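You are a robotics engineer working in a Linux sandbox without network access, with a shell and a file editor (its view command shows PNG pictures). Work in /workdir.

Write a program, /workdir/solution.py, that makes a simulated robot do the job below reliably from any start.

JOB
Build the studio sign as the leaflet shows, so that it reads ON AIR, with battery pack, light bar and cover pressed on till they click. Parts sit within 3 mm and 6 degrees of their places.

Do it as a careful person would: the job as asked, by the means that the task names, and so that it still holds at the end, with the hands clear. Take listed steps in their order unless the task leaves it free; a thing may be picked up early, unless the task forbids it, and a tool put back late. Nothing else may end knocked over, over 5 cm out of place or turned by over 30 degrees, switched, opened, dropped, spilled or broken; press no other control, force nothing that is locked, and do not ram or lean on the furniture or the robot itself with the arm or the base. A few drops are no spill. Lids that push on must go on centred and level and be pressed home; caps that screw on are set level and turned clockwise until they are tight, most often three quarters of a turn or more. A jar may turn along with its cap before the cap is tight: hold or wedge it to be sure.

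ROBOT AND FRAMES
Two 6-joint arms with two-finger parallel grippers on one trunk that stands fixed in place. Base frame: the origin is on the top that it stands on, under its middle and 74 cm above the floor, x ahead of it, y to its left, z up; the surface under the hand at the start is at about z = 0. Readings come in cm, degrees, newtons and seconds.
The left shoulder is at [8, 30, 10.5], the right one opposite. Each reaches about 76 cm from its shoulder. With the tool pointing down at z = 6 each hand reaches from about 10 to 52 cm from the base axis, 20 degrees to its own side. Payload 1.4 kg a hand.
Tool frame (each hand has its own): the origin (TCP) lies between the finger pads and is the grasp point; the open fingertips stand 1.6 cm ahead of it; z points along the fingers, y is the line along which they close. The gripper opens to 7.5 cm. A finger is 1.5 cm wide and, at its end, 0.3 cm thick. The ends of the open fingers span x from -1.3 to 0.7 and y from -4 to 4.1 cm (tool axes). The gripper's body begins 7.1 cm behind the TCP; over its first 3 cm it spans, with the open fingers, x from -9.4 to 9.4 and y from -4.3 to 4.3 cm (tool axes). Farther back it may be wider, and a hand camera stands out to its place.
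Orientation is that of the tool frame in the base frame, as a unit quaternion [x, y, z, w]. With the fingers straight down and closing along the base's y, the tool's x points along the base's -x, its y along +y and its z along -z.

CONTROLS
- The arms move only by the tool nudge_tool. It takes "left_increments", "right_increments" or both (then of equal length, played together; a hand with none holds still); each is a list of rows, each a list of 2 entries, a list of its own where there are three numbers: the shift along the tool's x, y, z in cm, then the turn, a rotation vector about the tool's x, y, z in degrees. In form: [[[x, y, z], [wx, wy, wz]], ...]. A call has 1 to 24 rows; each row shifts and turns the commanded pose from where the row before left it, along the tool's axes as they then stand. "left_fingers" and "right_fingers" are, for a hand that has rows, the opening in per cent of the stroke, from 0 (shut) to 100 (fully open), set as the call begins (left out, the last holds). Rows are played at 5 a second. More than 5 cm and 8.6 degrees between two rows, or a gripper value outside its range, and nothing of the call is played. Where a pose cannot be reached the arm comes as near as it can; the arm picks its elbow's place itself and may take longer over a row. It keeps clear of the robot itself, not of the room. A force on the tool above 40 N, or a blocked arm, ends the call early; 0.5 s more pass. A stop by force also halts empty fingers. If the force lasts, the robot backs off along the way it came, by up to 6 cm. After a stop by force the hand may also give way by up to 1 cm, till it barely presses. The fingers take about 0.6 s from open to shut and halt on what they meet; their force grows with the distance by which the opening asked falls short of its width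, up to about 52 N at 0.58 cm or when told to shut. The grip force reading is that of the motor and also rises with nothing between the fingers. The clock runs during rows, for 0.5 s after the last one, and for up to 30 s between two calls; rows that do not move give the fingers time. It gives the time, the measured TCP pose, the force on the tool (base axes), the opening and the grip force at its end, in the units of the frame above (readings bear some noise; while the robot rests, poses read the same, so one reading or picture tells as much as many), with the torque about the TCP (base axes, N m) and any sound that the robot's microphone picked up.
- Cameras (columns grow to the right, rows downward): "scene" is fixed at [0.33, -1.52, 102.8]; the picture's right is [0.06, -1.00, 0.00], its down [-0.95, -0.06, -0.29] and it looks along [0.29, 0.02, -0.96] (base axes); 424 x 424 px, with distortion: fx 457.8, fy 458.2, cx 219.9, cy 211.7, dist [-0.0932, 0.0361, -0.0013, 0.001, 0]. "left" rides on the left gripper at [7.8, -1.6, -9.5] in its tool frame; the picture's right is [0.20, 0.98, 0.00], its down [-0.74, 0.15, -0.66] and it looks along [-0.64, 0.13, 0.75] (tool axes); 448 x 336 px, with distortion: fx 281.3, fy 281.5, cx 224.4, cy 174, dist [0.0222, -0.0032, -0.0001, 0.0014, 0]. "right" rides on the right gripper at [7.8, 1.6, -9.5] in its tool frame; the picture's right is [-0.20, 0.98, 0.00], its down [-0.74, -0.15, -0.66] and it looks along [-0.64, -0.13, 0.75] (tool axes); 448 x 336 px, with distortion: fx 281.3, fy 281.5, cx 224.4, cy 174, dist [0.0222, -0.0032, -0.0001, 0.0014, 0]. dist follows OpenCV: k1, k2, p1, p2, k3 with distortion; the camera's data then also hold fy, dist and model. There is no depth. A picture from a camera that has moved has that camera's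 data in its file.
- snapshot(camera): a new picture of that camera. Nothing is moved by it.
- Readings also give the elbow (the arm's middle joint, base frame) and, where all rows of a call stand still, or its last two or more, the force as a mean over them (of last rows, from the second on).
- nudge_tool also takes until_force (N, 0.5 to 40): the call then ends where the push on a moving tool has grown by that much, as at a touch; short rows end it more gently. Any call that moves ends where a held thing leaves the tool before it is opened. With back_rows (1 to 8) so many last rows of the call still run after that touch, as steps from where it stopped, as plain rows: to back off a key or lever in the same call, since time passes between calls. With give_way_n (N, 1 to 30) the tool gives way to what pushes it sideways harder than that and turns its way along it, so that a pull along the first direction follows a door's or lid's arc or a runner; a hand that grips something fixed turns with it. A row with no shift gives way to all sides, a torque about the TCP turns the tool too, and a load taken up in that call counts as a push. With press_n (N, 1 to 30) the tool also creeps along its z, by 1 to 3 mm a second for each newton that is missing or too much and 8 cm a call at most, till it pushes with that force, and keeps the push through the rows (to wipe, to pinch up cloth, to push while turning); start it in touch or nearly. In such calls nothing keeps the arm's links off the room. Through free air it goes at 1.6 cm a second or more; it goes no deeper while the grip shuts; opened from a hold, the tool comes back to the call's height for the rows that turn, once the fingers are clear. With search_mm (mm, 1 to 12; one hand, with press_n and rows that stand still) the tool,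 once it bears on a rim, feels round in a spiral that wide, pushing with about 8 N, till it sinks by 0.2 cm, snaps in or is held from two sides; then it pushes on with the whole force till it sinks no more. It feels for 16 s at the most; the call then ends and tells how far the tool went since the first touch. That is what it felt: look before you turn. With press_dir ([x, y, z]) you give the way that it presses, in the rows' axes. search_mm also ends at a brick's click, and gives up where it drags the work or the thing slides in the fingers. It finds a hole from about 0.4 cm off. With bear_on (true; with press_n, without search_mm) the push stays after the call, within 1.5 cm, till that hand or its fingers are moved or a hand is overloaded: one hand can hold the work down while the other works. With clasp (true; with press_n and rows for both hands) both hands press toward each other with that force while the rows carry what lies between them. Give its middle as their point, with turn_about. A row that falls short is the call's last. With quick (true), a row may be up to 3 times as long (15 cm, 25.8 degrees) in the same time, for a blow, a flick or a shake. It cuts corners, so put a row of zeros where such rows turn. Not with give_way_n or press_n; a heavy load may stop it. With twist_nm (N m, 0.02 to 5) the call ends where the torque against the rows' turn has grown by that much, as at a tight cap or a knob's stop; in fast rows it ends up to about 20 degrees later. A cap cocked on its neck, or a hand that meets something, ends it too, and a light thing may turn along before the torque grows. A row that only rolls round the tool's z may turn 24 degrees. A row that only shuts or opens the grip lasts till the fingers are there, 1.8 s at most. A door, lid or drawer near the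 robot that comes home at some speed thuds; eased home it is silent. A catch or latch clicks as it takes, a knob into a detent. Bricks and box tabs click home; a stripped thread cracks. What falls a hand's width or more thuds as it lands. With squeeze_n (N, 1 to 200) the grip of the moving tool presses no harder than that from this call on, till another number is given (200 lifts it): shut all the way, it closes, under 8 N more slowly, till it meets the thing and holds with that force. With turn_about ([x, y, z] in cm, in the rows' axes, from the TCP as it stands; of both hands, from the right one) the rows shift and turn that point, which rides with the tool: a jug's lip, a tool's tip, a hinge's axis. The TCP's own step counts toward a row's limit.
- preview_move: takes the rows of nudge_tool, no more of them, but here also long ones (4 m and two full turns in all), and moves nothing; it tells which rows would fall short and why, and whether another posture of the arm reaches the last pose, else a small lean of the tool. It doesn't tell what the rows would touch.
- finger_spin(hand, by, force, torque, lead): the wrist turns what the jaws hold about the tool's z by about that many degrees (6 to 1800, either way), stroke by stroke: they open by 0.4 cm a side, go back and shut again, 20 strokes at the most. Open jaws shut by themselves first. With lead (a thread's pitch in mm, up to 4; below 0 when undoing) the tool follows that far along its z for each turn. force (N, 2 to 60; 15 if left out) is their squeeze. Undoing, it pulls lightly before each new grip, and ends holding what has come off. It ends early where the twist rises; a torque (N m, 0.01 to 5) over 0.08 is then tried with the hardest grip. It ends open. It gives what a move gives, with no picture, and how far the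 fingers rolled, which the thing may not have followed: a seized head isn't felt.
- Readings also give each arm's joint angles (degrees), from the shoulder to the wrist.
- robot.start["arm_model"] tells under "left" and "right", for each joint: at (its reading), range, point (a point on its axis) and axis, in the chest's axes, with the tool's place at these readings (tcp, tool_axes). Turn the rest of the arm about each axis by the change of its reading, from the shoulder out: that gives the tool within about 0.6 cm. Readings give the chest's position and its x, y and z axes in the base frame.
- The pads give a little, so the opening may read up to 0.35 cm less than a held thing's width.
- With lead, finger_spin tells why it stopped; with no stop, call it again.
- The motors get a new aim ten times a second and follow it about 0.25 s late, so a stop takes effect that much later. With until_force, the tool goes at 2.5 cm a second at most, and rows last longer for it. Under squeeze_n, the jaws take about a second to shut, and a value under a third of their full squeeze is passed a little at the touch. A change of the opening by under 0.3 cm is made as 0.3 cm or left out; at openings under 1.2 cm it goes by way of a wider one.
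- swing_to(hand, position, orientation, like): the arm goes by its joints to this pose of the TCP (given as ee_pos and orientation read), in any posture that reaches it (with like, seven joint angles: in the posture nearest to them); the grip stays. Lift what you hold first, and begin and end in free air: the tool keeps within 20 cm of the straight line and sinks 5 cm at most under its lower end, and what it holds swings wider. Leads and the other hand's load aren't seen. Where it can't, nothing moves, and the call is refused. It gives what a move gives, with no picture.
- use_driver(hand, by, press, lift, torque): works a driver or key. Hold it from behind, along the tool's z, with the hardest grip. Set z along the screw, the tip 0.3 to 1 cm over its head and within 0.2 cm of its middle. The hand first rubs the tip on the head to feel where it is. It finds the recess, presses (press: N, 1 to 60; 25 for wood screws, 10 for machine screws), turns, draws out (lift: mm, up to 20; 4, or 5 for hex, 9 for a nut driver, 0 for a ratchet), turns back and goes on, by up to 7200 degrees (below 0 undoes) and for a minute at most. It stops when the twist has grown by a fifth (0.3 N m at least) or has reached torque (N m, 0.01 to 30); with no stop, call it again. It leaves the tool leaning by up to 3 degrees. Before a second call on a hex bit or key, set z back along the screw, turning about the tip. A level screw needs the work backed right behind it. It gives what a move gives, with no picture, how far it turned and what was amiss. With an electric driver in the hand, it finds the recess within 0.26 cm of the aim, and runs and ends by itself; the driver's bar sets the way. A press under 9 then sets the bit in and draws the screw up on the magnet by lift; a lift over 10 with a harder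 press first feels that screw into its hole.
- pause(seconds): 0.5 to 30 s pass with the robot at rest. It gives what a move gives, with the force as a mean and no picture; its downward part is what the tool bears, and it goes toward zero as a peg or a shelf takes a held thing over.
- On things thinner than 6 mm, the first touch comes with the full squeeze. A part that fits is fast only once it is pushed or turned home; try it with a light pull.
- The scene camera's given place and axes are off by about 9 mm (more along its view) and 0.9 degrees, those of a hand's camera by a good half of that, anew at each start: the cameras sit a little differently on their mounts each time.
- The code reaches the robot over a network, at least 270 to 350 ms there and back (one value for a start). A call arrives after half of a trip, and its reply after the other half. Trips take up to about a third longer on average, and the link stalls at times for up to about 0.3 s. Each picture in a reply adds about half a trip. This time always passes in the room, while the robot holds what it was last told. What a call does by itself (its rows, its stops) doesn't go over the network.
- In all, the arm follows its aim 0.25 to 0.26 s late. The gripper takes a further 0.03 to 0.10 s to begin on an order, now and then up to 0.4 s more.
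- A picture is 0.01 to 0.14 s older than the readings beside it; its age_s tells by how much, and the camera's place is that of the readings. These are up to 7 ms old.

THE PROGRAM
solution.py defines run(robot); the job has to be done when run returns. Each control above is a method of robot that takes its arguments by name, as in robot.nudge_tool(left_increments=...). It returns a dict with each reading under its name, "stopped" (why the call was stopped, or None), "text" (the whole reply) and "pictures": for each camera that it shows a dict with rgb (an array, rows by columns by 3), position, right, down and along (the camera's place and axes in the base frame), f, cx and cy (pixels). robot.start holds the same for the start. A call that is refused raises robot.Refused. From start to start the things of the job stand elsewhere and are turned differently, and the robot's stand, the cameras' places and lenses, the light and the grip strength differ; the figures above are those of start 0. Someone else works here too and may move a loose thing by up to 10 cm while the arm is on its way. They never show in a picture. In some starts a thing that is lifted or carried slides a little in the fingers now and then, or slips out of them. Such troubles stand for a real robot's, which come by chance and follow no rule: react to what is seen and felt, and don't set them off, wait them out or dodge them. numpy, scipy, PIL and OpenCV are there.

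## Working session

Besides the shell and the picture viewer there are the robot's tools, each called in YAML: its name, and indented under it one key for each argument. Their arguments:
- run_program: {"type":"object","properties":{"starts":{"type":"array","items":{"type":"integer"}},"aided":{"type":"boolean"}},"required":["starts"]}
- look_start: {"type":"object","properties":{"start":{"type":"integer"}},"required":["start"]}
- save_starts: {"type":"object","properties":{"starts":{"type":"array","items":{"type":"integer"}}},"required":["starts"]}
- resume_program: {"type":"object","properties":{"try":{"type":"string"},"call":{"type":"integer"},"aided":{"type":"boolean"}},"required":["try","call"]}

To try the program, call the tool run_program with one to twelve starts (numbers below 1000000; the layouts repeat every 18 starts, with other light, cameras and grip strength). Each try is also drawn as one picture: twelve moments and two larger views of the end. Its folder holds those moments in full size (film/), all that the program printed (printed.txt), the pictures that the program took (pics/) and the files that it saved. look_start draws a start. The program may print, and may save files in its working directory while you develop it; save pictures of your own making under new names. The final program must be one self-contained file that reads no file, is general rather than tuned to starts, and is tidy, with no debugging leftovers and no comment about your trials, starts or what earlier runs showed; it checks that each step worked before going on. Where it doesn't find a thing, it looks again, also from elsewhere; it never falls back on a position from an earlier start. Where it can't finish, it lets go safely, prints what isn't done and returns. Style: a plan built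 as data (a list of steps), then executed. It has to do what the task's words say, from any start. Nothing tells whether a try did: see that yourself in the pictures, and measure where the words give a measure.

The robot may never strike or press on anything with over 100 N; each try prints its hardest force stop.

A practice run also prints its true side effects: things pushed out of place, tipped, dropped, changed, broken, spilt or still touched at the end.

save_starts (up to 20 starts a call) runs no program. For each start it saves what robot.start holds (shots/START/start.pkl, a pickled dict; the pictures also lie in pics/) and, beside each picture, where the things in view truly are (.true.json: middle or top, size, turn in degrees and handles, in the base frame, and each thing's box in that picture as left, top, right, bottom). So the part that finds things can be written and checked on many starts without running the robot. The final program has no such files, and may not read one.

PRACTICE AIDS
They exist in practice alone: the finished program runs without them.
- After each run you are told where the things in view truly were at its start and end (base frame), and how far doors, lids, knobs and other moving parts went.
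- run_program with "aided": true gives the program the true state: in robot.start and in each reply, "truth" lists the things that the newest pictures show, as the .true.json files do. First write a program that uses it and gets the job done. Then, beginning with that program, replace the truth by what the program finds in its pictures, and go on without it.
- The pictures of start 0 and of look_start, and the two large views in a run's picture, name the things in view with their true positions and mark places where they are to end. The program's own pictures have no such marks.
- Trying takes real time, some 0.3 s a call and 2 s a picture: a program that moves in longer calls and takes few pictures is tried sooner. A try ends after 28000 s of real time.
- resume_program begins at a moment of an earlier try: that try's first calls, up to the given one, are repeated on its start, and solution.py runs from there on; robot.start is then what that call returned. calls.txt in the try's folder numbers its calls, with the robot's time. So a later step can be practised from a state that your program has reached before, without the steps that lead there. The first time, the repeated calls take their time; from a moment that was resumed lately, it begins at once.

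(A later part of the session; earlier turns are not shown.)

run_program:
  starts: [213,243,300,301,302,303,304,305,306,307,308,309]
  aided: true

```text
start 213: the program ran to its end; ended at 964 s after 416 calls; force stops 0; side effects: none; picture: runs/041_start213/film.png
truly, at the start (base frame, cm): o-shaped letter middle [17.5, 12.3, 3.5], turned -15.0 degrees; n-shaped letter middle [49.1, 23.4, 0.6], turned 106.0 degrees; a-shaped letter middle [33.5, 29.7, 0.6], turned 180.0 degrees; i-shaped letter middle [36.4, 17.0, 3.5], turned -3.0 degrees; r-shaped letter middle [24.8, 16.3, 3.5], turned 82.0 degrees; red panel middle [30.5, -27.3, 4.9], turned 0.0 degrees; light bar middle [41.5, -11.7, 1.3], turned -92.0 degrees; battery pack middle [35.0, -10.1, 2.0], turned -145.0 degrees; sign cover middle [30.5, -38.5, 1.9], turned 0.0 degrees; field recorder middle [43.0, 33.5, 3.1], turned -90.0 degrees; headphone amp middle [43.0, 46.5, 3.7], turned -90.0 degrees; blue lead middle [28.4, 44.5, 0.3]; studio sign leaflet middle [56.3, -11.5, 13.3], turned -89.0 degrees; blue work board middle [30.5, -9.0, 1.3], turned -90.0 degrees; purple lead middle [20.5, 44.5, 0.3]; sign plinth middle [24.1, -9.0, 6.1], turned -90.0 degrees
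truly, at the end (base frame, cm): o-shaped letter middle [20.4, -0.3, 5.1], turned -90.0 degrees; n-shaped letter middle [20.4, -4.1, 5.1], turned -91.0 degrees; a-shaped letter middle [20.4, -10.1, 5.1], turned -90.0 degrees; i-shaped letter middle [20.4, -13.9, 5.1], turned -90.0 degrees; r-shaped letter middle [20.4, -17.7, 5.1], turned -90.0 degrees; red panel middle [22.2, -8.9, 6.5], turned 90.0 degrees; sign cover middle [22.2, -9.0, 11.3], turned 90.0 degrees; purple plug middle [18.4, 58.4, 0.6], turned 0.0 degrees; purple t-shirt middle [31.3, -56.2, 4.4], its own corners (two of the hem, then the upper outer ends) [[30.5, -46.8, 0.3], [33.1, -57.2, 0.2], [18.4, -48.1, 1.2], [37.2, -49.3, 0.1]], the middle of its top edge [28.1, -67.2, 0.5], 12% lying open; purple plug middle [22.6, 58.4, 0.6], turned 0.0 degrees; blue plug middle [26.4, 59.5, 0.7], turned 0.0 degrees; blue plug middle [30.6, 59.5, 0.7], turned 0.0 degrees; purple lead middle [20.5, 44.5, 0.3]; blue lead middle [28.4, 44.5, 0.3]
The sign is built.

start 243: the program ran to its end; ended at 877 s after 396 calls; force stops 0; side effects: none; picture: runs/041_start243/film.png
truly, at the start (base frame, cm): o-shaped letter middle [17.5, 2.9, 2.9], turned 101.0 degrees; a-shaped letter middle [55.4, 26.5, 1.1], turned -3.0 degrees; i-shaped letter middle [39.3, 24.8, 3.5], turned -62.0 degrees; r-shaped letter middle [18.5, 16.4, 0.9], turned 147.0 degrees; red panel middle [35.5, -22.3, 4.9], turned 0.0 degrees; light bar middle [42.6, 3.1, 1.3], turned 77.0 degrees; battery pack middle [43.6, -12.7, 2.0], turned -64.0 degrees; sign cover middle [35.5, -33.5, 1.9], turned 0.0 degrees; field recorder middle [48.0, 38.5, 3.1], turned -90.0 degrees; purple t-shirt middle [36.3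, -51.2, 4.4], its own corners (two of the hem, then the upper outer ends) [[35.5, -41.8, 0.3], [38.1, -52.2, 0.2], [23.4, -43.1, 1.2], [42.2, -44.3, 0.1]], the middle of its top edge [33.1, -62.2, 0.5], 12% lying open; blue lead middle [33.4, 49.5, 0.3]; headphone amp middle [48.0, 51.5, 3.7], turned -90.0 degrees; purple lead middle [25.5, 49.5, 0.3]; blue work board middle [35.5, -4.0, 1.3], turned -90.0 degrees; sign plinth middle [29.1, -4.0, 6.1], turned -90.0 degrees; studio sign leaflet middle [61.0, -4.0, 13.3], turned -90.0 degrees
truly, at the end (base frame, cm): o-shaped letter middle [25.5, 4.7, 5.1], turned 90.0 degrees; n-shaped letter middle [25.4, 0.9, 5.1], turned -90.0 degrees; a-shaped letter middle [25.4, -5.1, 5.1], turned -90.0 degrees; i-shaped letter middle [25.4, -8.9, 5.1], turned -90.0 degrees; r-shaped letter middle [25.4, -12.8, 5.1], turned -90.0 degrees; red panel middle [27.2, -3.9, 6.5], turned 90.0 degrees; sign cover middle [27.2, -4.0, 11.3], turned 90.0 degrees; purple plug middle [23.4, 63.4, 0.6], turned 0.0 degrees; purple t-shirt middle [36.3, -51.2, 4.4], its own corners (two of the hem, then the upper outer ends) [[35.5, -41.8, 0.3], [38.1, -52.2, 0.2], [23.4, -43.1, 1.2], [42.2, -44.3, 0.1]], the middle of its top edge [33.1, -62.2, 0.5], 12% lying open; purple plug middle [27.6, 63.4, 0.6], turned 0.0 degrees; purple lead middle [25.5, 49.5, 0.3]
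The sign is built.

start 300: the program ran to its end; ended at 472 s after 192 calls; force stops 0; side effects: none; picture: runs/041_start300/film.png
truly, at the start (base frame, cm): o-shaped letter middle [24.5, 23.0, 3.5], turned 42.0 degrees; n-shaped letter middle [53.4, 33.4, 0.6], turned -76.0 degrees; a-shaped letter middle [44.3, 39.5, 3.5], turned 162.0 degrees; i-shaped letter middle [39.7, 28.5, 3.5], turned -40.0 degrees; r-shaped letter middle [13.7, 45.8, 2.9], turned 130.0 degrees; red panel middle [35.5, -12.3, 4.9], turned 0.0 degrees; light bar middle [44.8, 1.1, 1.3], turned 98.0 degrees; battery pack middle [36.9, -16.8, 2.0], turned -138.0 degrees; sign cover middle [35.5, -23.5, 1.9], turned 0.0 degrees; purple t-shirt middle [36.2, -41.2, 4.3], its own corners (two of the hem, then the upper outer ends) [[35.5, -31.8, 0.3], [38.1, -42.2, 0.2], [23.2, -33.2, 1.2], [42.2, -34.3, 0.1]], the middle of its top edge [33.1, -52.2, 0.5], 12% lying open; field recorder middle [48.0, 48.5, 3.1], turned -90.0 degrees; blue work board middle [35.5, 6.0, 1.3], turned -90.0 degrees; sign plinth middle [29.1, 6.0, 6.1], turned -90.0 degrees; studio sign leaflet middle [61.0, 6.0, 13.3], turned -90.0 degrees; blue lead middle [33.4, 59.5, 0.3]; headphone amp middle [48.0, 61.5, 3.7], turned -90.0 degrees
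truly, at the end (base frame, cm): o-shaped letter middle [24.5, 23.0, 3.5], turned 42.0 degrees; n-shaped letter middle [53.4, 33.4, 0.6], turned -76.0 degrees; a-shaped letter middle [44.3, 39.5, 3.5], turned 162.0 degrees; i-shaped letter middle [39.7, 28.5, 3.5], turned -40.0 degrees; red panel middle [35.5, -12.3, 4.9], turned 0.0 degrees; light bar middle [46.6, 9.0, 1.3], turned 98.0 degrees; battery pack middle [32.1, 6.0, 3.6], turned 90.0 degrees; sign cover middle [35.5, -23.5, 1.9], turned 0.0 degrees; purple lead middle [25.5, 59.5, 0.3]; purple t-shirt middle [36.2, -41.2, 4.3], its own corners (two of the hem, then the upper outer ends) [[35.5, -31.8, 0.3], [38.1, -42.2, 0.2], [23.2, -33.2, 1.2], [42.2, -34.3, 0.1]], the middle of its top edge [33.1, -52.2, 0.5], 12% lying open; blue lead middle [33.4, 59.5, 0.3]; purple plug middle [23.4, 73.4, 0.6], turned 0.0 degrees; purple plug middle [27.6, 73.4, 0.6], turned 0.0 degrees; blue plug middle [31.4, 74.5, 0.7], turned 0.0 degrees; blue plug middle [35.6, 74.5, 0.7], turned 0.0 degrees; field recorder middle [48.0, 48.5, 3.1], turned -90.0 degrees
fit light bar: the fingers missed the light bar
fit light bar: no way to take the light bar to its place
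fit light bar: no way to take the light bar to its place
fit light bar: no way to take the light bar to its place
fit light bar: no way to take the light bar to its place
fit light bar: no way to take the light bar to its place
fit light bar: no way to take the light bar to its place
fit light bar: no way to take the light bar to its place
fit light bar: no way to take the light bar to its place
fit light bar: no way to take the light bar to its place
fit light bar: no way to take the light bar to its place
fit light bar: no way to take the light bar to its place
Not done: fit light bar, fit letter O, fit letter N, fit letter R, fit letter I, fit letter A, fit red panel, fit cover, park left arm, park right arm

start 301: the program ran to its end; ended at 1040 s after 456 calls; force stops 0; side effects: none; picture: runs/041_start301/film.png
truly, at the start (base frame, cm): o-shaped letter middle [30.6, 18.7, 3.5], turned 38.0 degrees; n-shaped letter middle [48.3, 29.3, 3.5], turned 148.0 degrees; a-shaped letter middle [47.2, 21.7, 3.5], turned 59.0 degrees; i-shaped letter middle [39.2, 30.3, 3.5], turned -55.0 degrees; r-shaped letter middle [26.1, 33.9, 2.9], turned 144.0 degrees; red panel middle [35.5, -22.3, 4.9], turned 0.0 degrees; light bar middle [45.6, -0.5, 1.3], turned -90.0 degrees; battery pack middle [39.5, -6.2, 2.0], turned -73.0 degrees; sign cover middle [35.5, -33.5, 1.9], turned 0.0 degrees; field recorder middle [48.0, 38.5, 3.1], turned -90.0 degrees; purple t-shirt middle [36.3, -51.2, 4.4], its own corners (two of the hem, then the upper outer ends) [[35.5, -41.8, 0.3], [38.1, -52.2, 0.2], [23.4, -43.1, 1.2], [42.2, -44.3, 0.1]], the middle of its top edge [33.1, -62.2, 0.5], 12% lying open; blue lead middle [33.4, 49.5, 0.3];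 headphone amp middle [48.0, 51.5, 3.7], turned -90.0 degrees; purple lead middle [25.5, 49.5, 0.3]; blue work board middle [35.5, -4.0, 1.3], turned -90.0 degrees; sign plinth middle [29.1, -4.0, 6.1], turned -90.0 degrees
truly, at the end (base frame, cm): o-shaped letter middle [25.4, 4.7, 5.1], turned -90.0 degrees; n-shaped letter middle [25.4, 0.9, 5.1], turned -90.0 degrees; a-shaped letter middle [25.4, -5.1, 5.1], turned -90.0 degrees; i-shaped letter middle [25.4, -8.9, 5.1], turned -89.0 degrees; r-shaped letter middle [25.4, -12.7, 5.1], turned -90.0 degrees; red panel middle [27.3, -4.1, 6.5], turned 90.0 degrees; battery pack middle [32.1, -4.0, 3.7], turned -90.0 degrees; sign cover middle [27.2, -4.0, 11.3], turned 90.0 degrees; purple lead middle [25.5, 49.5, 0.3]; purple plug middle [23.4, 63.4, 0.6], turned 0.0 degrees; purple plug middle [27.6, 63.4, 0.6], turned 0.0 degrees; blue plug middle [31.4, 64.5, 0.7], turned 0.0 degrees; blue lead middle [33.4, 49.5, 0.3]; blue plug middle [35.6, 64.5, 0.7], turned 0.0 degrees; yellow plug middle [23.4, 78.3, 0.6], turned 180.0 degrees; yellow plug middle [27.6, 78.3, 0.6], turned -180.0 degrees
The sign is built.

start 302: the program ran to its end; ended at 2362 s after 986 calls; force stops 0; side effects: none; picture: runs/041_start302/film.png
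truly, at the start (base frame, cm): o-shaped letter middle [13.3, -6.1, 0.9], turned -42.0 degrees; n-shaped letter middle [48.6, 19.8, 0.6], turned -113.0 degrees; a-shaped letter middle [44.5, 15.2, 3.5], turned -167.0 degrees; i-shaped letter middle [32.0, 29.7, 0.6], turned 23.0 degrees; r-shaped letter middle [25.3, 22.8, 3.5], turned -153.0 degrees; red panel middle [30.5, -27.3, 4.9], turned 0.0 degrees; light bar middle [38.8, 2.8, 1.3], turned 109.0 degrees; battery pack middle [42.0, -11.5, 2.0], turned 146.0 degrees; sign cover middle [30.5, -38.5, 1.9], turned 0.0 degrees; field recorder middle [43.0, 33.5, 3.1], turned -90.0 degrees; headphone amp middle [43.0, 46.5, 3.7], turned -90.0 degrees; blue lead middle [28.4, 44.5, 0.3]; blue work board middle [30.5, -9.0, 1.3], turned -90.0 degrees; studio sign leaflet middle [56.0, -9.0, 13.3], turned -90.0 degrees; purple lead middle [20.5, 44.5, 0.3]; sign plinth middle [24.1, -9.0, 6.1], turned -90.0 degrees
truly, at the end (base frame, cm): o-shaped letter middle [20.4, -0.3, 5.1], turned -90.0 degrees; n-shaped letter middle [20.4, -4.1, 5.1], turned -90.0 degrees; a-shaped letter middle [20.5, -10.1, 5.1], turned 90.0 degrees; i-shaped letter middle [20.4, -13.9, 5.1], turned -90.0 degrees; r-shaped letter middle [38.3, -7.0, 2.2], turned 24.0 degrees; red panel middle [22.3, -9.1, 6.5], turned 90.0 degrees; battery pack middle [27.1, -9.0, 3.6], turned 90.0 degrees; sign cover middle [22.2, -9.0, 11.3], turned 90.0 degrees; purple lead middle [20.5, 44.5, 0.3]; purple plug middle [22.6, 58.4, 0.6], turned 0.0 degrees; blue plug middle [26.4, 59.5, 0.7], turned 0.0 degrees; purple t-shirt middle [31.3, -56.2, 4.4], its own corners (two of the hem, then the upper outer ends) [[30.5, -46.8, 0.3], [33.1, -57.2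, 0.2], [18.4, -48.1, 1.2], [37.2, -49.3, 0.1]], the middle of its top edge [28.1, -67.2, 0.5], 12% lying open; blue lead middle [28.4, 44.5, 0.3]; blue plug middle [30.6, 59.5, 0.7], turned 0.0 degrees; red plug middle [26.4, 72.5, 0.7], turned 180.0 degrees; red plug middle [30.6, 72.5, 0.7], turned -180.0 degrees
fit letter I: the letter I is nowhere to be seen
fit letter I: the letter I is nowhere to be seen
fit letter I: the letter I is nowhere to be seen
fit letter I: the letter I did not go into its place
fit letter I: the fingers missed the letter I
The sign is built.

start 303: the program ran to its end; ended at 929 s after 419 calls; force stops 0; side effects: none; picture: runs/041_start303/film.png
truly, at the start (base frame, cm): o-shaped letter middle [17.5, 12.3, 3.5], turned -15.0 degrees; n-shaped letter middle [49.1, 23.4, 0.6], turned 106.0 degrees; a-shaped letter middle [33.5, 29.7, 0.6], turned 180.0 degrees; i-shaped letter middle [36.4, 17.0, 3.5], turned -3.0 degrees; r-shaped letter middle [24.8, 16.3, 3.5], turned 82.0 degrees; red panel middle [30.5, -27.3, 4.9], turned 0.0 degrees; light bar middle [41.5, -11.7, 1.3], turned -92.0 degrees; battery pack middle [35.0, -10.1, 2.0], turned -145.0 degrees; sign cover middle [30.5, -38.5, 1.9], turned 0.0 degrees; field recorder middle [43.0, 33.5, 3.1], turned -90.0 degrees; headphone amp middle [43.0, 46.5, 3.7], turned -90.0 degrees; blue lead middle [28.4, 44.5, 0.3]; studio sign leaflet middle [56.3, -11.5, 13.3], turned -89.0 degrees; blue work board middle [30.5, -9.0, 1.3], turned -90.0 degrees; purple lead middle [20.5, 44.5, 0.3]; sign plinth middle [24.1, -9.0, 6.1], turned -90.0 degrees
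truly, at the end (base frame, cm): o-shaped letter middle [20.4, -0.2, 5.1], turned -90.0 degrees; n-shaped letter middle [20.4, -4.1, 5.1], turned -90.0 degrees; a-shaped letter middle [20.4, -10.1, 5.1], turned -91.0 degrees; i-shaped letter middle [20.4, -13.8, 5.1], turned -90.0 degrees; r-shaped letter middle [20.4, -17.7, 5.1], turned -90.0 degrees; red panel middle [22.2, -8.9, 6.5], turned 90.0 degrees; light bar middle [23.8, -9.0, 3.3], turned -90.0 degrees; battery pack middle [27.1, -9.0, 3.6], turned 90.0 degrees; sign cover middle [22.2, -9.0, 11.3], turned 90.0 degrees; purple plug middle [18.4, 58.4, 0.6], turned 0.0 degrees; purple lead middle [20.5, 44.5, 0.3]; purple plug middle [22.6, 58.4, 0.6], turned 0.0 degrees; purple t-shirt middle [31.3, -56.2, 4.4], its own corners (two of the hem, then the upper outer ends) [[30.5, -46.8, 0.3], [33.1, -57.2, 0.2], [18.4, -48.1, 1.2], [37.2, -49.3, 0.1]], the middle of its top edge [28.1, -67.2, 0.5], 12% lying open; blue plug middle [26.4, 59.5, 0.7], turned 0.0 degrees; blue lead middle [28.4, 44.5, 0.3]; blue plug middle [30.6, 59.5, 0.7], turned 0.0 degrees
The sign is built.

start 304: the program ran to its end; ended at 1019 s after 467 calls; force stops 0; side effects: none; picture: runs/041_start304/film.png
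truly, at the start (base frame, cm): o-shaped letter middle [22.7, 13.2, 3.5], turned 149.0 degrees; n-shaped letter middle [39.7, 29.3, 3.5], turned -129.0 degrees; a-shaped letter middle [45.6, 18.4, 3.5], turned 81.0 degrees; i-shaped letter middle [36.3, 21.8, 3.5], turned 25.0 degrees; r-shaped letter middle [29.7, 35.1, 2.9], turned -44.0 degrees; red panel middle [35.5, -22.3, 4.9], turned 0.0 degrees; light bar middle [46.1, 2.6, 1.3], turned 81.0 degrees; battery pack middle [43.1, -12.1, 2.0], turned -132.0 degrees; sign cover middle [35.5, -33.5, 1.9], turned 0.0 degrees; field recorder middle [48.0, 38.5, 3.1], turned -90.0 degrees; purple t-shirt middle [36.3, -51.2, 4.4], its own corners (two of the hem, then the upper outer ends) [[35.5, -41.8, 0.3], [38.1, -52.2, 0.2], [23.4, -43.1, 1.2], [42.2, -44.3, 0.1]], the middle of its top edge [33.1, -62.2, 0.5], 12% lying open; blue lead middle [33.4, 49.5, 0.3]; headphone amp middle [48.0, 51.5, 3.7], turned -90.0 degrees; purple lead middle [25.5, 49.5, 0.3]; blue work board middle [35.5, -4.0, 1.3], turned -90.0 degrees; sign plinth middle [29.1, -4.0, 6.1], turned -90.0 degrees
truly, at the end (base frame, cm): o-shaped letter middle [25.5, 4.6, 5.1], turned 90.0 degrees; n-shaped letter middle [25.4, 0.9, 5.1], turned -90.0 degrees; a-shaped letter middle [25.4, -5.1, 5.1], turned 90.0 degrees; i-shaped letter middle [25.4, -9.0, 5.1], turned -89.0 degrees; r-shaped letter middle [25.4, -12.8, 5.1], turned -90.0 degrees; red panel middle [27.2, -4.1, 6.5], turned 90.0 degrees; battery pack middle [32.1, -4.0, 3.6], turned -90.0 degrees; sign cover middle [27.2, -4.0, 11.3], turned 90.0 degrees; purple lead middle [25.5, 49.5, 0.3]; purple plug middle [23.4, 63.4, 0.6], turned 0.0 degrees; purple plug middle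 [27.6, 63.4, 0.6], turned 0.0 degrees; purple t-shirt middle [36.3, -51.2, 4.4], its own corners (two of the hem, then the upper outer ends) [[35.5, -41.8, 0.3], [38.1, -52.2, 0.2], [23.4, -43.1, 1.2], [42.2, -44.3, 0.1]], the middle of its top edge [33.1, -62.2, 0.5], 12% lying open; blue plug middle [31.4, 64.5, 0.7], turned 0.0 degrees; blue lead middle [33.4, 49.5, 0.3]; blue plug middle [35.6, 64.5, 0.7], turned 0.0 degrees; yellow plug middle [23.4, 78.3, 0.6], turned 180.0 degrees
fit light bar: no way to take the light bar to its place
fit light bar: no way to take the light bar to its place
fit light bar: no way to take the light bar to its place
fit light bar: no way to take the light bar to its place
fit light bar: no way to take the light bar to its place
fit light bar: no way to take the light bar to its place
fit light bar: no way to take the light bar to its place
fit light bar: no way to take the light bar to its place
fit light bar: no way to take the light bar to its place
The sign is built.

start 305: the program ran to its end; ended at 1170 s after 494 calls; force stops 0; side effects: none; picture: runs/041_start305/film.png
truly, at the start (base frame, cm): o-shaped letter middle [24.2, 8.6, 3.5], turned -9.0 degrees; n-shaped letter middle [40.7, 20.4, 3.5], turned 167.0 degrees; a-shaped letter middle [44.2, 15.0, 3.5], turned 25.0 degrees; i-shaped letter middle [30.0, 19.0, 3.5], turned 2.0 degrees; r-shaped letter middle [6.7, 14.0, 2.9], turned 161.0 degrees; red panel middle [30.5, -27.3, 4.9], turned 0.0 degrees; light bar middle [36.3, -7.1, 1.3], turned 96.0 degrees; battery pack middle [42.5, 1.6, 2.0], turned -99.0 degrees; sign cover middle [30.5, -38.5, 1.9], turned 0.0 degrees; field recorder middle [43.0, 33.5, 3.1], turned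 -90.0 degrees; headphone amp middle [43.0, 46.5, 3.7], turned -90.0 degrees; blue lead middle [28.4, 44.5, 0.3]; blue work board middle [30.5, -9.0, 1.3], turned -90.0 degrees; studio sign leaflet middle [56.0, -9.0, 13.3], turned -90.0 degrees; purple lead middle [20.5, 44.5, 0.3]; sign plinth middle [24.1, -9.0, 6.1], turned -90.0 degrees
truly, at the end (base frame, cm): o-shaped letter middle [20.5, -0.3, 5.1], turned -90.0 degrees; n-shaped letter middle [20.4, -4.1, 5.1], turned -90.0 degrees; a-shaped letter middle [20.4, -10.1, 5.1], turned -90.0 degrees; i-shaped letter middle [20.4, -13.9, 5.1], turned -90.0 degrees; r-shaped letter middle [20.4, -17.8, 5.1], turned -90.0 degrees; red panel middle [22.2, -9.0, 6.5], turned 90.0 degrees; light bar middle [23.8, -9.0, 3.3], turned 90.0 degrees; battery pack middle [27.1, -9.0, 3.7], turned -90.0 degrees; sign cover middle [22.2, -9.0, 11.3], turned 90.0 degrees; purple lead middle [20.5, 44.5, 0.3]; purple plug middle [22.6, 58.4, 0.6], turned 0.0 degrees; purple t-shirt middle [31.3, -56.2, 4.4], its own corners (two of the hem, then the upper outer ends) [[30.5, -46.8, 0.3], [33.1, -57.2, 0.2], [18.4, -48.1, 1.2], [37.2, -49.3, 0.1]], the middle of its top edge [28.1, -67.2, 0.5], 12% lying open; blue plug middle [26.4, 59.5, 0.7], turned 0.0 degrees; blue lead middle [28.4, 44.5, 0.3]; blue plug middle [30.6, 59.5, 0.7], turned 0.0 degrees; red plug middle [26.4, 72.5, 0.7], turned 180.0 degrees
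fit battery pack: the battery pack is not as it was
fit red panel: the red panel is not in its place
The sign is built.

start 306: the program ran to its end; ended at 941 s after 420 calls; force stops 0; side effects: none; picture: runs/041_start306/film.png
truly, at the start (base frame, cm): o-shaped letter middle [22.0, 16.8, 3.5], turned -174.0 degrees; n-shaped letter middle [42.9, 28.0, 3.5], turned 75.0 degrees; a-shaped letter middle [53.6, 28.2, 0.6], turned 126.0 degrees; i-shaped letter middle [54.7, 21.6, 0.6], turned 104.0 degrees; r-shaped letter middle [27.3, 23.0, 3.5], turned -134.0 degrees; red panel middle [35.5, -22.3, 4.9], turned 0.0 degrees; light bar middle [42.0, 3.8, 1.3], turned -61.0 degrees; battery pack middle [48.2, -17.0, 2.0], turned -110.0 degrees; sign cover middle [35.5, -33.5, 1.9], turned 0.0 degrees; field recorder middle [48.0, 38.5, 3.1], turned -90.0 degrees; purple t-shirt middle [36.3, -51.2, 4.4], its own corners (two of the hem, then the upper outer ends) [[35.5, -41.8, 0.3], [38.1, -52.2, 0.2], [23.4, -43.1, 1.2], [42.2, -44.3, 0.1]], the middle of its top edge [33.1, -62.2, 0.5], 12% lying open; blue lead middle [33.4, 49.5, 0.3]; headphone amp middle [48.0, 51.5, 3.7], turned -90.0 degrees; blue work board middle [35.5, -4.0, 1.3], turned -90.0 degrees; sign plinth middle [29.1, -4.0, 6.1], turned -90.0 degrees; studio sign leaflet middle [61.2, -4.2, 13.3], turned -90.0 degrees
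truly, at the end (base frame, cm): o-shaped letter middle [25.4, 4.7, 5.1], turned 90.0 degrees; n-shaped letter middle [25.4, 0.9, 5.1], turned -90.0 degrees; a-shaped letter middle [25.4, -5.2, 5.1], turned -91.0 degrees; i-shaped letter middle [25.4, -8.9, 5.1], turned -91.0 degrees; r-shaped letter middle [25.4, -12.7, 5.1], turned -90.0 degrees; red panel middle [27.2, -4.1, 6.5], turned 90.0 degrees; battery pack middle [32.1, -4.0, 3.6], turned -91.0 degrees; sign cover middle [27.2, -4.0, 11.3], turned 90.0 degrees; purple lead middle [25.5, 49.5, 0.3]; blue lead middle [33.4, 49.5, 0.3]; purple t-shirt middle [36.3, -51.2, 4.4], its own corners (two of the hem, then the upper outer ends) [[35.5, -41.8, 0.3], [38.1, -52.2, 0.2], [23.4, -43.1, 1.2], [42.2, -44.3, 0.1]], the middle of its top edge [33.1, -62.2, 0.5], 12% lying open; headphone amp middle [48.0, 51.5, 3.7], turned -90.0 degrees; field recorder middle [48.0, 38.5, 3.1], turned -90.0 degrees
fit battery pack: the battery pack is not as it was
fit battery pack: the battery pack is not as it was
fit letter A: the fingers missed the letter A
The sign is built.

start 307: the program ran to its end; ended at 826 s after 374 calls; force stops 0; side effects: none; picture: runs/041_start307/film.png
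truly, at the start (base frame, cm): o-shaped letter middle [19.6, 11.8, 2.9], turned 88.0 degrees; n-shaped letter middle [53.6, 29.2, 0.6], turned 114.0 degrees; a-shaped letter middle [49.7, 20.8, 3.5], turned 132.0 degrees; i-shaped letter middle [43.8, 28.1, 3.5], turned 130.0 degrees; r-shaped letter middle [26.6, 35.2, 0.6], turned 146.0 degrees; red panel middle [35.5, -22.3, 4.9], turned 0.0 degrees; light bar middle [39.5, 0.0, 1.7], turned -90.0 degrees; battery pack middle [45.1, 2.6, 2.0], turned 155.0 degrees; sign cover middle [35.5, -33.5, 1.9], turned 0.0 degrees; field recorder middle [48.0, 38.5, 3.1], turned -90.0 degrees; blue lead middle [33.4, 49.5, 0.3]; purple t-shirt middle [36.3, -51.2, 4.4], its own corners (two of the hem, then the upper outer ends) [[35.5, -41.8, 0.3], [38.1, -52.2, 0.2], [23.4, -43.1, 1.2], [42.2, -44.3, 0.1]], the middle of its top edge [33.1, -62.2, 0.5], 12% lying open; headphone amp middle [48.0, 51.5, 3.7], turned -90.0 degrees; purple lead middle [25.5, 49.5, 0.3]; blue work board middle [35.5, -4.0, 1.3], turned -90.0 degrees; sign plinth middle [29.1, -4.0, 6.1], turned -90.0 degrees
truly, at the end (base frame, cm): o-shaped letter middle [25.4, 4.7, 5.1], turned 90.0 degrees; n-shaped letter middle [25.4, 0.9, 5.1], turned -90.0 degrees; a-shaped letter middle [25.4, -5.1, 5.1], turned 90.0 degrees; i-shaped letter middle [25.5, -8.9, 5.1], turned 90.0 degrees; r-shaped letter middle [25.4, -12.7, 5.1], turned -90.0 degrees; red panel middle [27.3, -4.1, 6.5], turned 90.0 degrees; sign cover middle [27.2, -4.0, 11.3], turned 90.0 degrees; purple t-shirt middle [36.3, -51.2, 4.4], its own corners (two of the hem, then the upper outer ends) [[35.5, -41.8, 0.3], [38.1, -52.2, 0.2], [23.4, -43.1, 1.2], [42.2, -44.3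, 0.1]], the middle of its top edge [33.1, -62.2, 0.5], 12% lying open; blue lead middle [33.4, 49.5, 0.3]
The sign is built.

start 308: the program ran to its end; ended at 894 s after 410 calls; force stops 0; side effects: none; picture: runs/041_start308/film.png
truly, at the start (base frame, cm): o-shaped letter middle [29.3, 12.8, 3.5], turned 90.0 degrees; n-shaped letter middle [35.5, 18.0, 3.5], turned -90.0 degrees; a-shaped letter middle [39.9, 23.9, 3.5], turned 177.0 degrees; i-shaped letter middle [39.0, 37.7, 1.4], turned -88.0 degrees; r-shaped letter middle [31.4, 26.5, 3.5], turned 41.0 degrees; red panel middle [35.5, -22.3, 4.9], turned 0.0 degrees; light bar middle [42.3, 4.9, 1.3], turned 63.0 degrees; battery pack middle [34.9, -27.1, 2.0], turned 91.0 degrees; sign cover middle [35.5, -33.5, 1.9], turned 0.0 degrees; field recorder middle [48.0, 38.5, 3.1], turned -90.0 degrees; purple t-shirt middle [36.3, -51.2, 4.4], its own corners (two of the hem, then the upper outer ends) [[35.5, -41.8, 0.3], [38.1, -52.2, 0.2], [23.4, -43.1, 1.2], [42.2, -44.3, 0.1]], the middle of its top edge [33.1, -62.2, 0.5], 12% lying open; blue lead middle [33.4, 49.5, 0.3]; headphone amp middle [48.0, 51.5, 3.7], turned -90.0 degrees; purple lead middle [25.5, 49.5, 0.3]; blue work board middle [35.5, -4.0, 1.3], turned -90.0 degrees; sign plinth middle [29.1, -4.0, 6.1], turned -90.0 degrees
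truly, at the end (base frame, cm): o-shaped letter middle [25.4, 4.7, 5.1], turned 90.0 degrees; n-shaped letter middle [25.4, 0.9, 5.1], turned -90.0 degrees; a-shaped letter middle [25.4, -5.1, 5.1], turned 90.0 degrees; i-shaped letter middle [25.5, -8.9, 5.1], turned 90.0 degrees; r-shaped letter middle [25.4, -12.7, 5.1], turned -90.0 degrees; red panel middle [27.2, -4.1, 6.5], turned 90.0 degrees; battery pack middle [32.1, -4.0, 3.6], turned -89.0 degrees; sign cover middle [27.2, -4.0, 11.3], turned 90.0 degrees; purple lead middle [25.5, 49.5, 0.3]; blue lead middle [33.4, 49.5, 0.3]; purple t-shirt middle [36.3, -51.2, 4.4], its own corners (two of the hem, then the upper outer ends) [[35.5, -41.8, 0.3], [38.1, -52.2, 0.2], [23.4, -43.1, 1.2], [42.2, -44.3, 0.1]], the middle of its top edge [33.1, -62.2, 0.5], 12% lying open; headphone amp middle [48.0, 51.5, 3.7], turned -90.0 degrees; field recorder middle [48.0, 38.5, 3.1], turned -90.0 degrees
The sign is built.

start 309: the program ran to its end; ended at 883 s after 400 calls; force stops 0; side effects: none; picture: runs/041_start309/film.png
truly, at the start (base frame, cm): o-shaped letter middle [17.4, 15.5, 2.9], turned 151.0 degrees; n-shaped letter middle [49.3, 29.2, 3.5], turned 85.0 degrees; a-shaped letter middle [40.1, 22.1, 3.5], turned 131.0 degrees; i-shaped letter middle [33.9, 35.2, 0.6], turned -154.0 degrees; r-shaped letter middle [17.3, 25.1, 0.6], turned 77.0 degrees; red panel middle [35.5, -22.3, 4.9], turned 0.0 degrees; light bar middle [46.5, 8.1, 1.3], turned -83.0 degrees; battery pack middle [43.7, -6.6, 2.0], turned -116.0 degrees; sign cover middle [35.5, -33.5, 1.9], turned 0.0 degrees; field recorder middle [48.0, 38.5, 3.1], turned -90.0 degrees; purple t-shirt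 middle [36.3, -51.2, 4.4], its own corners (two of the hem, then the upper outer ends) [[35.5, -41.8, 0.3], [38.1, -52.2, 0.2], [23.4, -43.1, 1.2], [42.2, -44.3, 0.1]], the middle of its top edge [33.1, -62.2, 0.5], 12% lying open; blue lead middle [33.4, 49.5, 0.3]; headphone amp middle [48.0, 51.5, 3.7], turned -90.0 degrees; blue work board middle [35.5, -4.0, 1.3], turned -90.0 degrees; sign plinth middle [29.1, -4.0, 6.1], turned -90.0 degrees; studio sign leaflet middle [61.8, -6.7, 13.3], turned -91.0 degrees
truly, at the end (base frame, cm): o-shaped letter middle [25.4, 4.7, 5.1], turned 90.0 degrees; n-shaped letter middle [25.5, 0.9, 5.1], turned -90.0 degrees; a-shaped letter middle [25.4, -5.1, 5.1], turned 90.0 degrees; i-shaped letter middle [25.4, -8.9, 5.1], turned -90.0 degrees; r-shaped letter middle [25.5, -12.7, 5.1], turned -90.0 degrees; red panel middle [27.3, -4.1, 6.5], turned 90.0 degrees; battery pack middle [32.1, -4.0, 3.6], turned -90.0 degrees; sign cover middle [27.2, -4.0, 11.3], turned 90.0 degrees; purple lead middle [25.5, 49.5, 0.3]; purple t-shirt middle [36.3, -51.2, 4.4], its own corners (two of the hem, then the upper outer ends) [[35.5, -41.8, 0.3], [38.1, -52.2, 0.2], [23.4, -43.1, 1.2], [42.2, -44.3, 0.1]], the middle of its top edge [33.1, -62.2, 0.5], 12% lying open; blue lead middle [33.4, 49.5, 0.3]; headphone amp middle [48.0, 51.5, 3.7], turned -90.0 degrees; field recorder middle [48.0, 38.5, 3.1], turned -90.0 degrees
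fit letter R: the letter R is not as it was
The sign is built.
```

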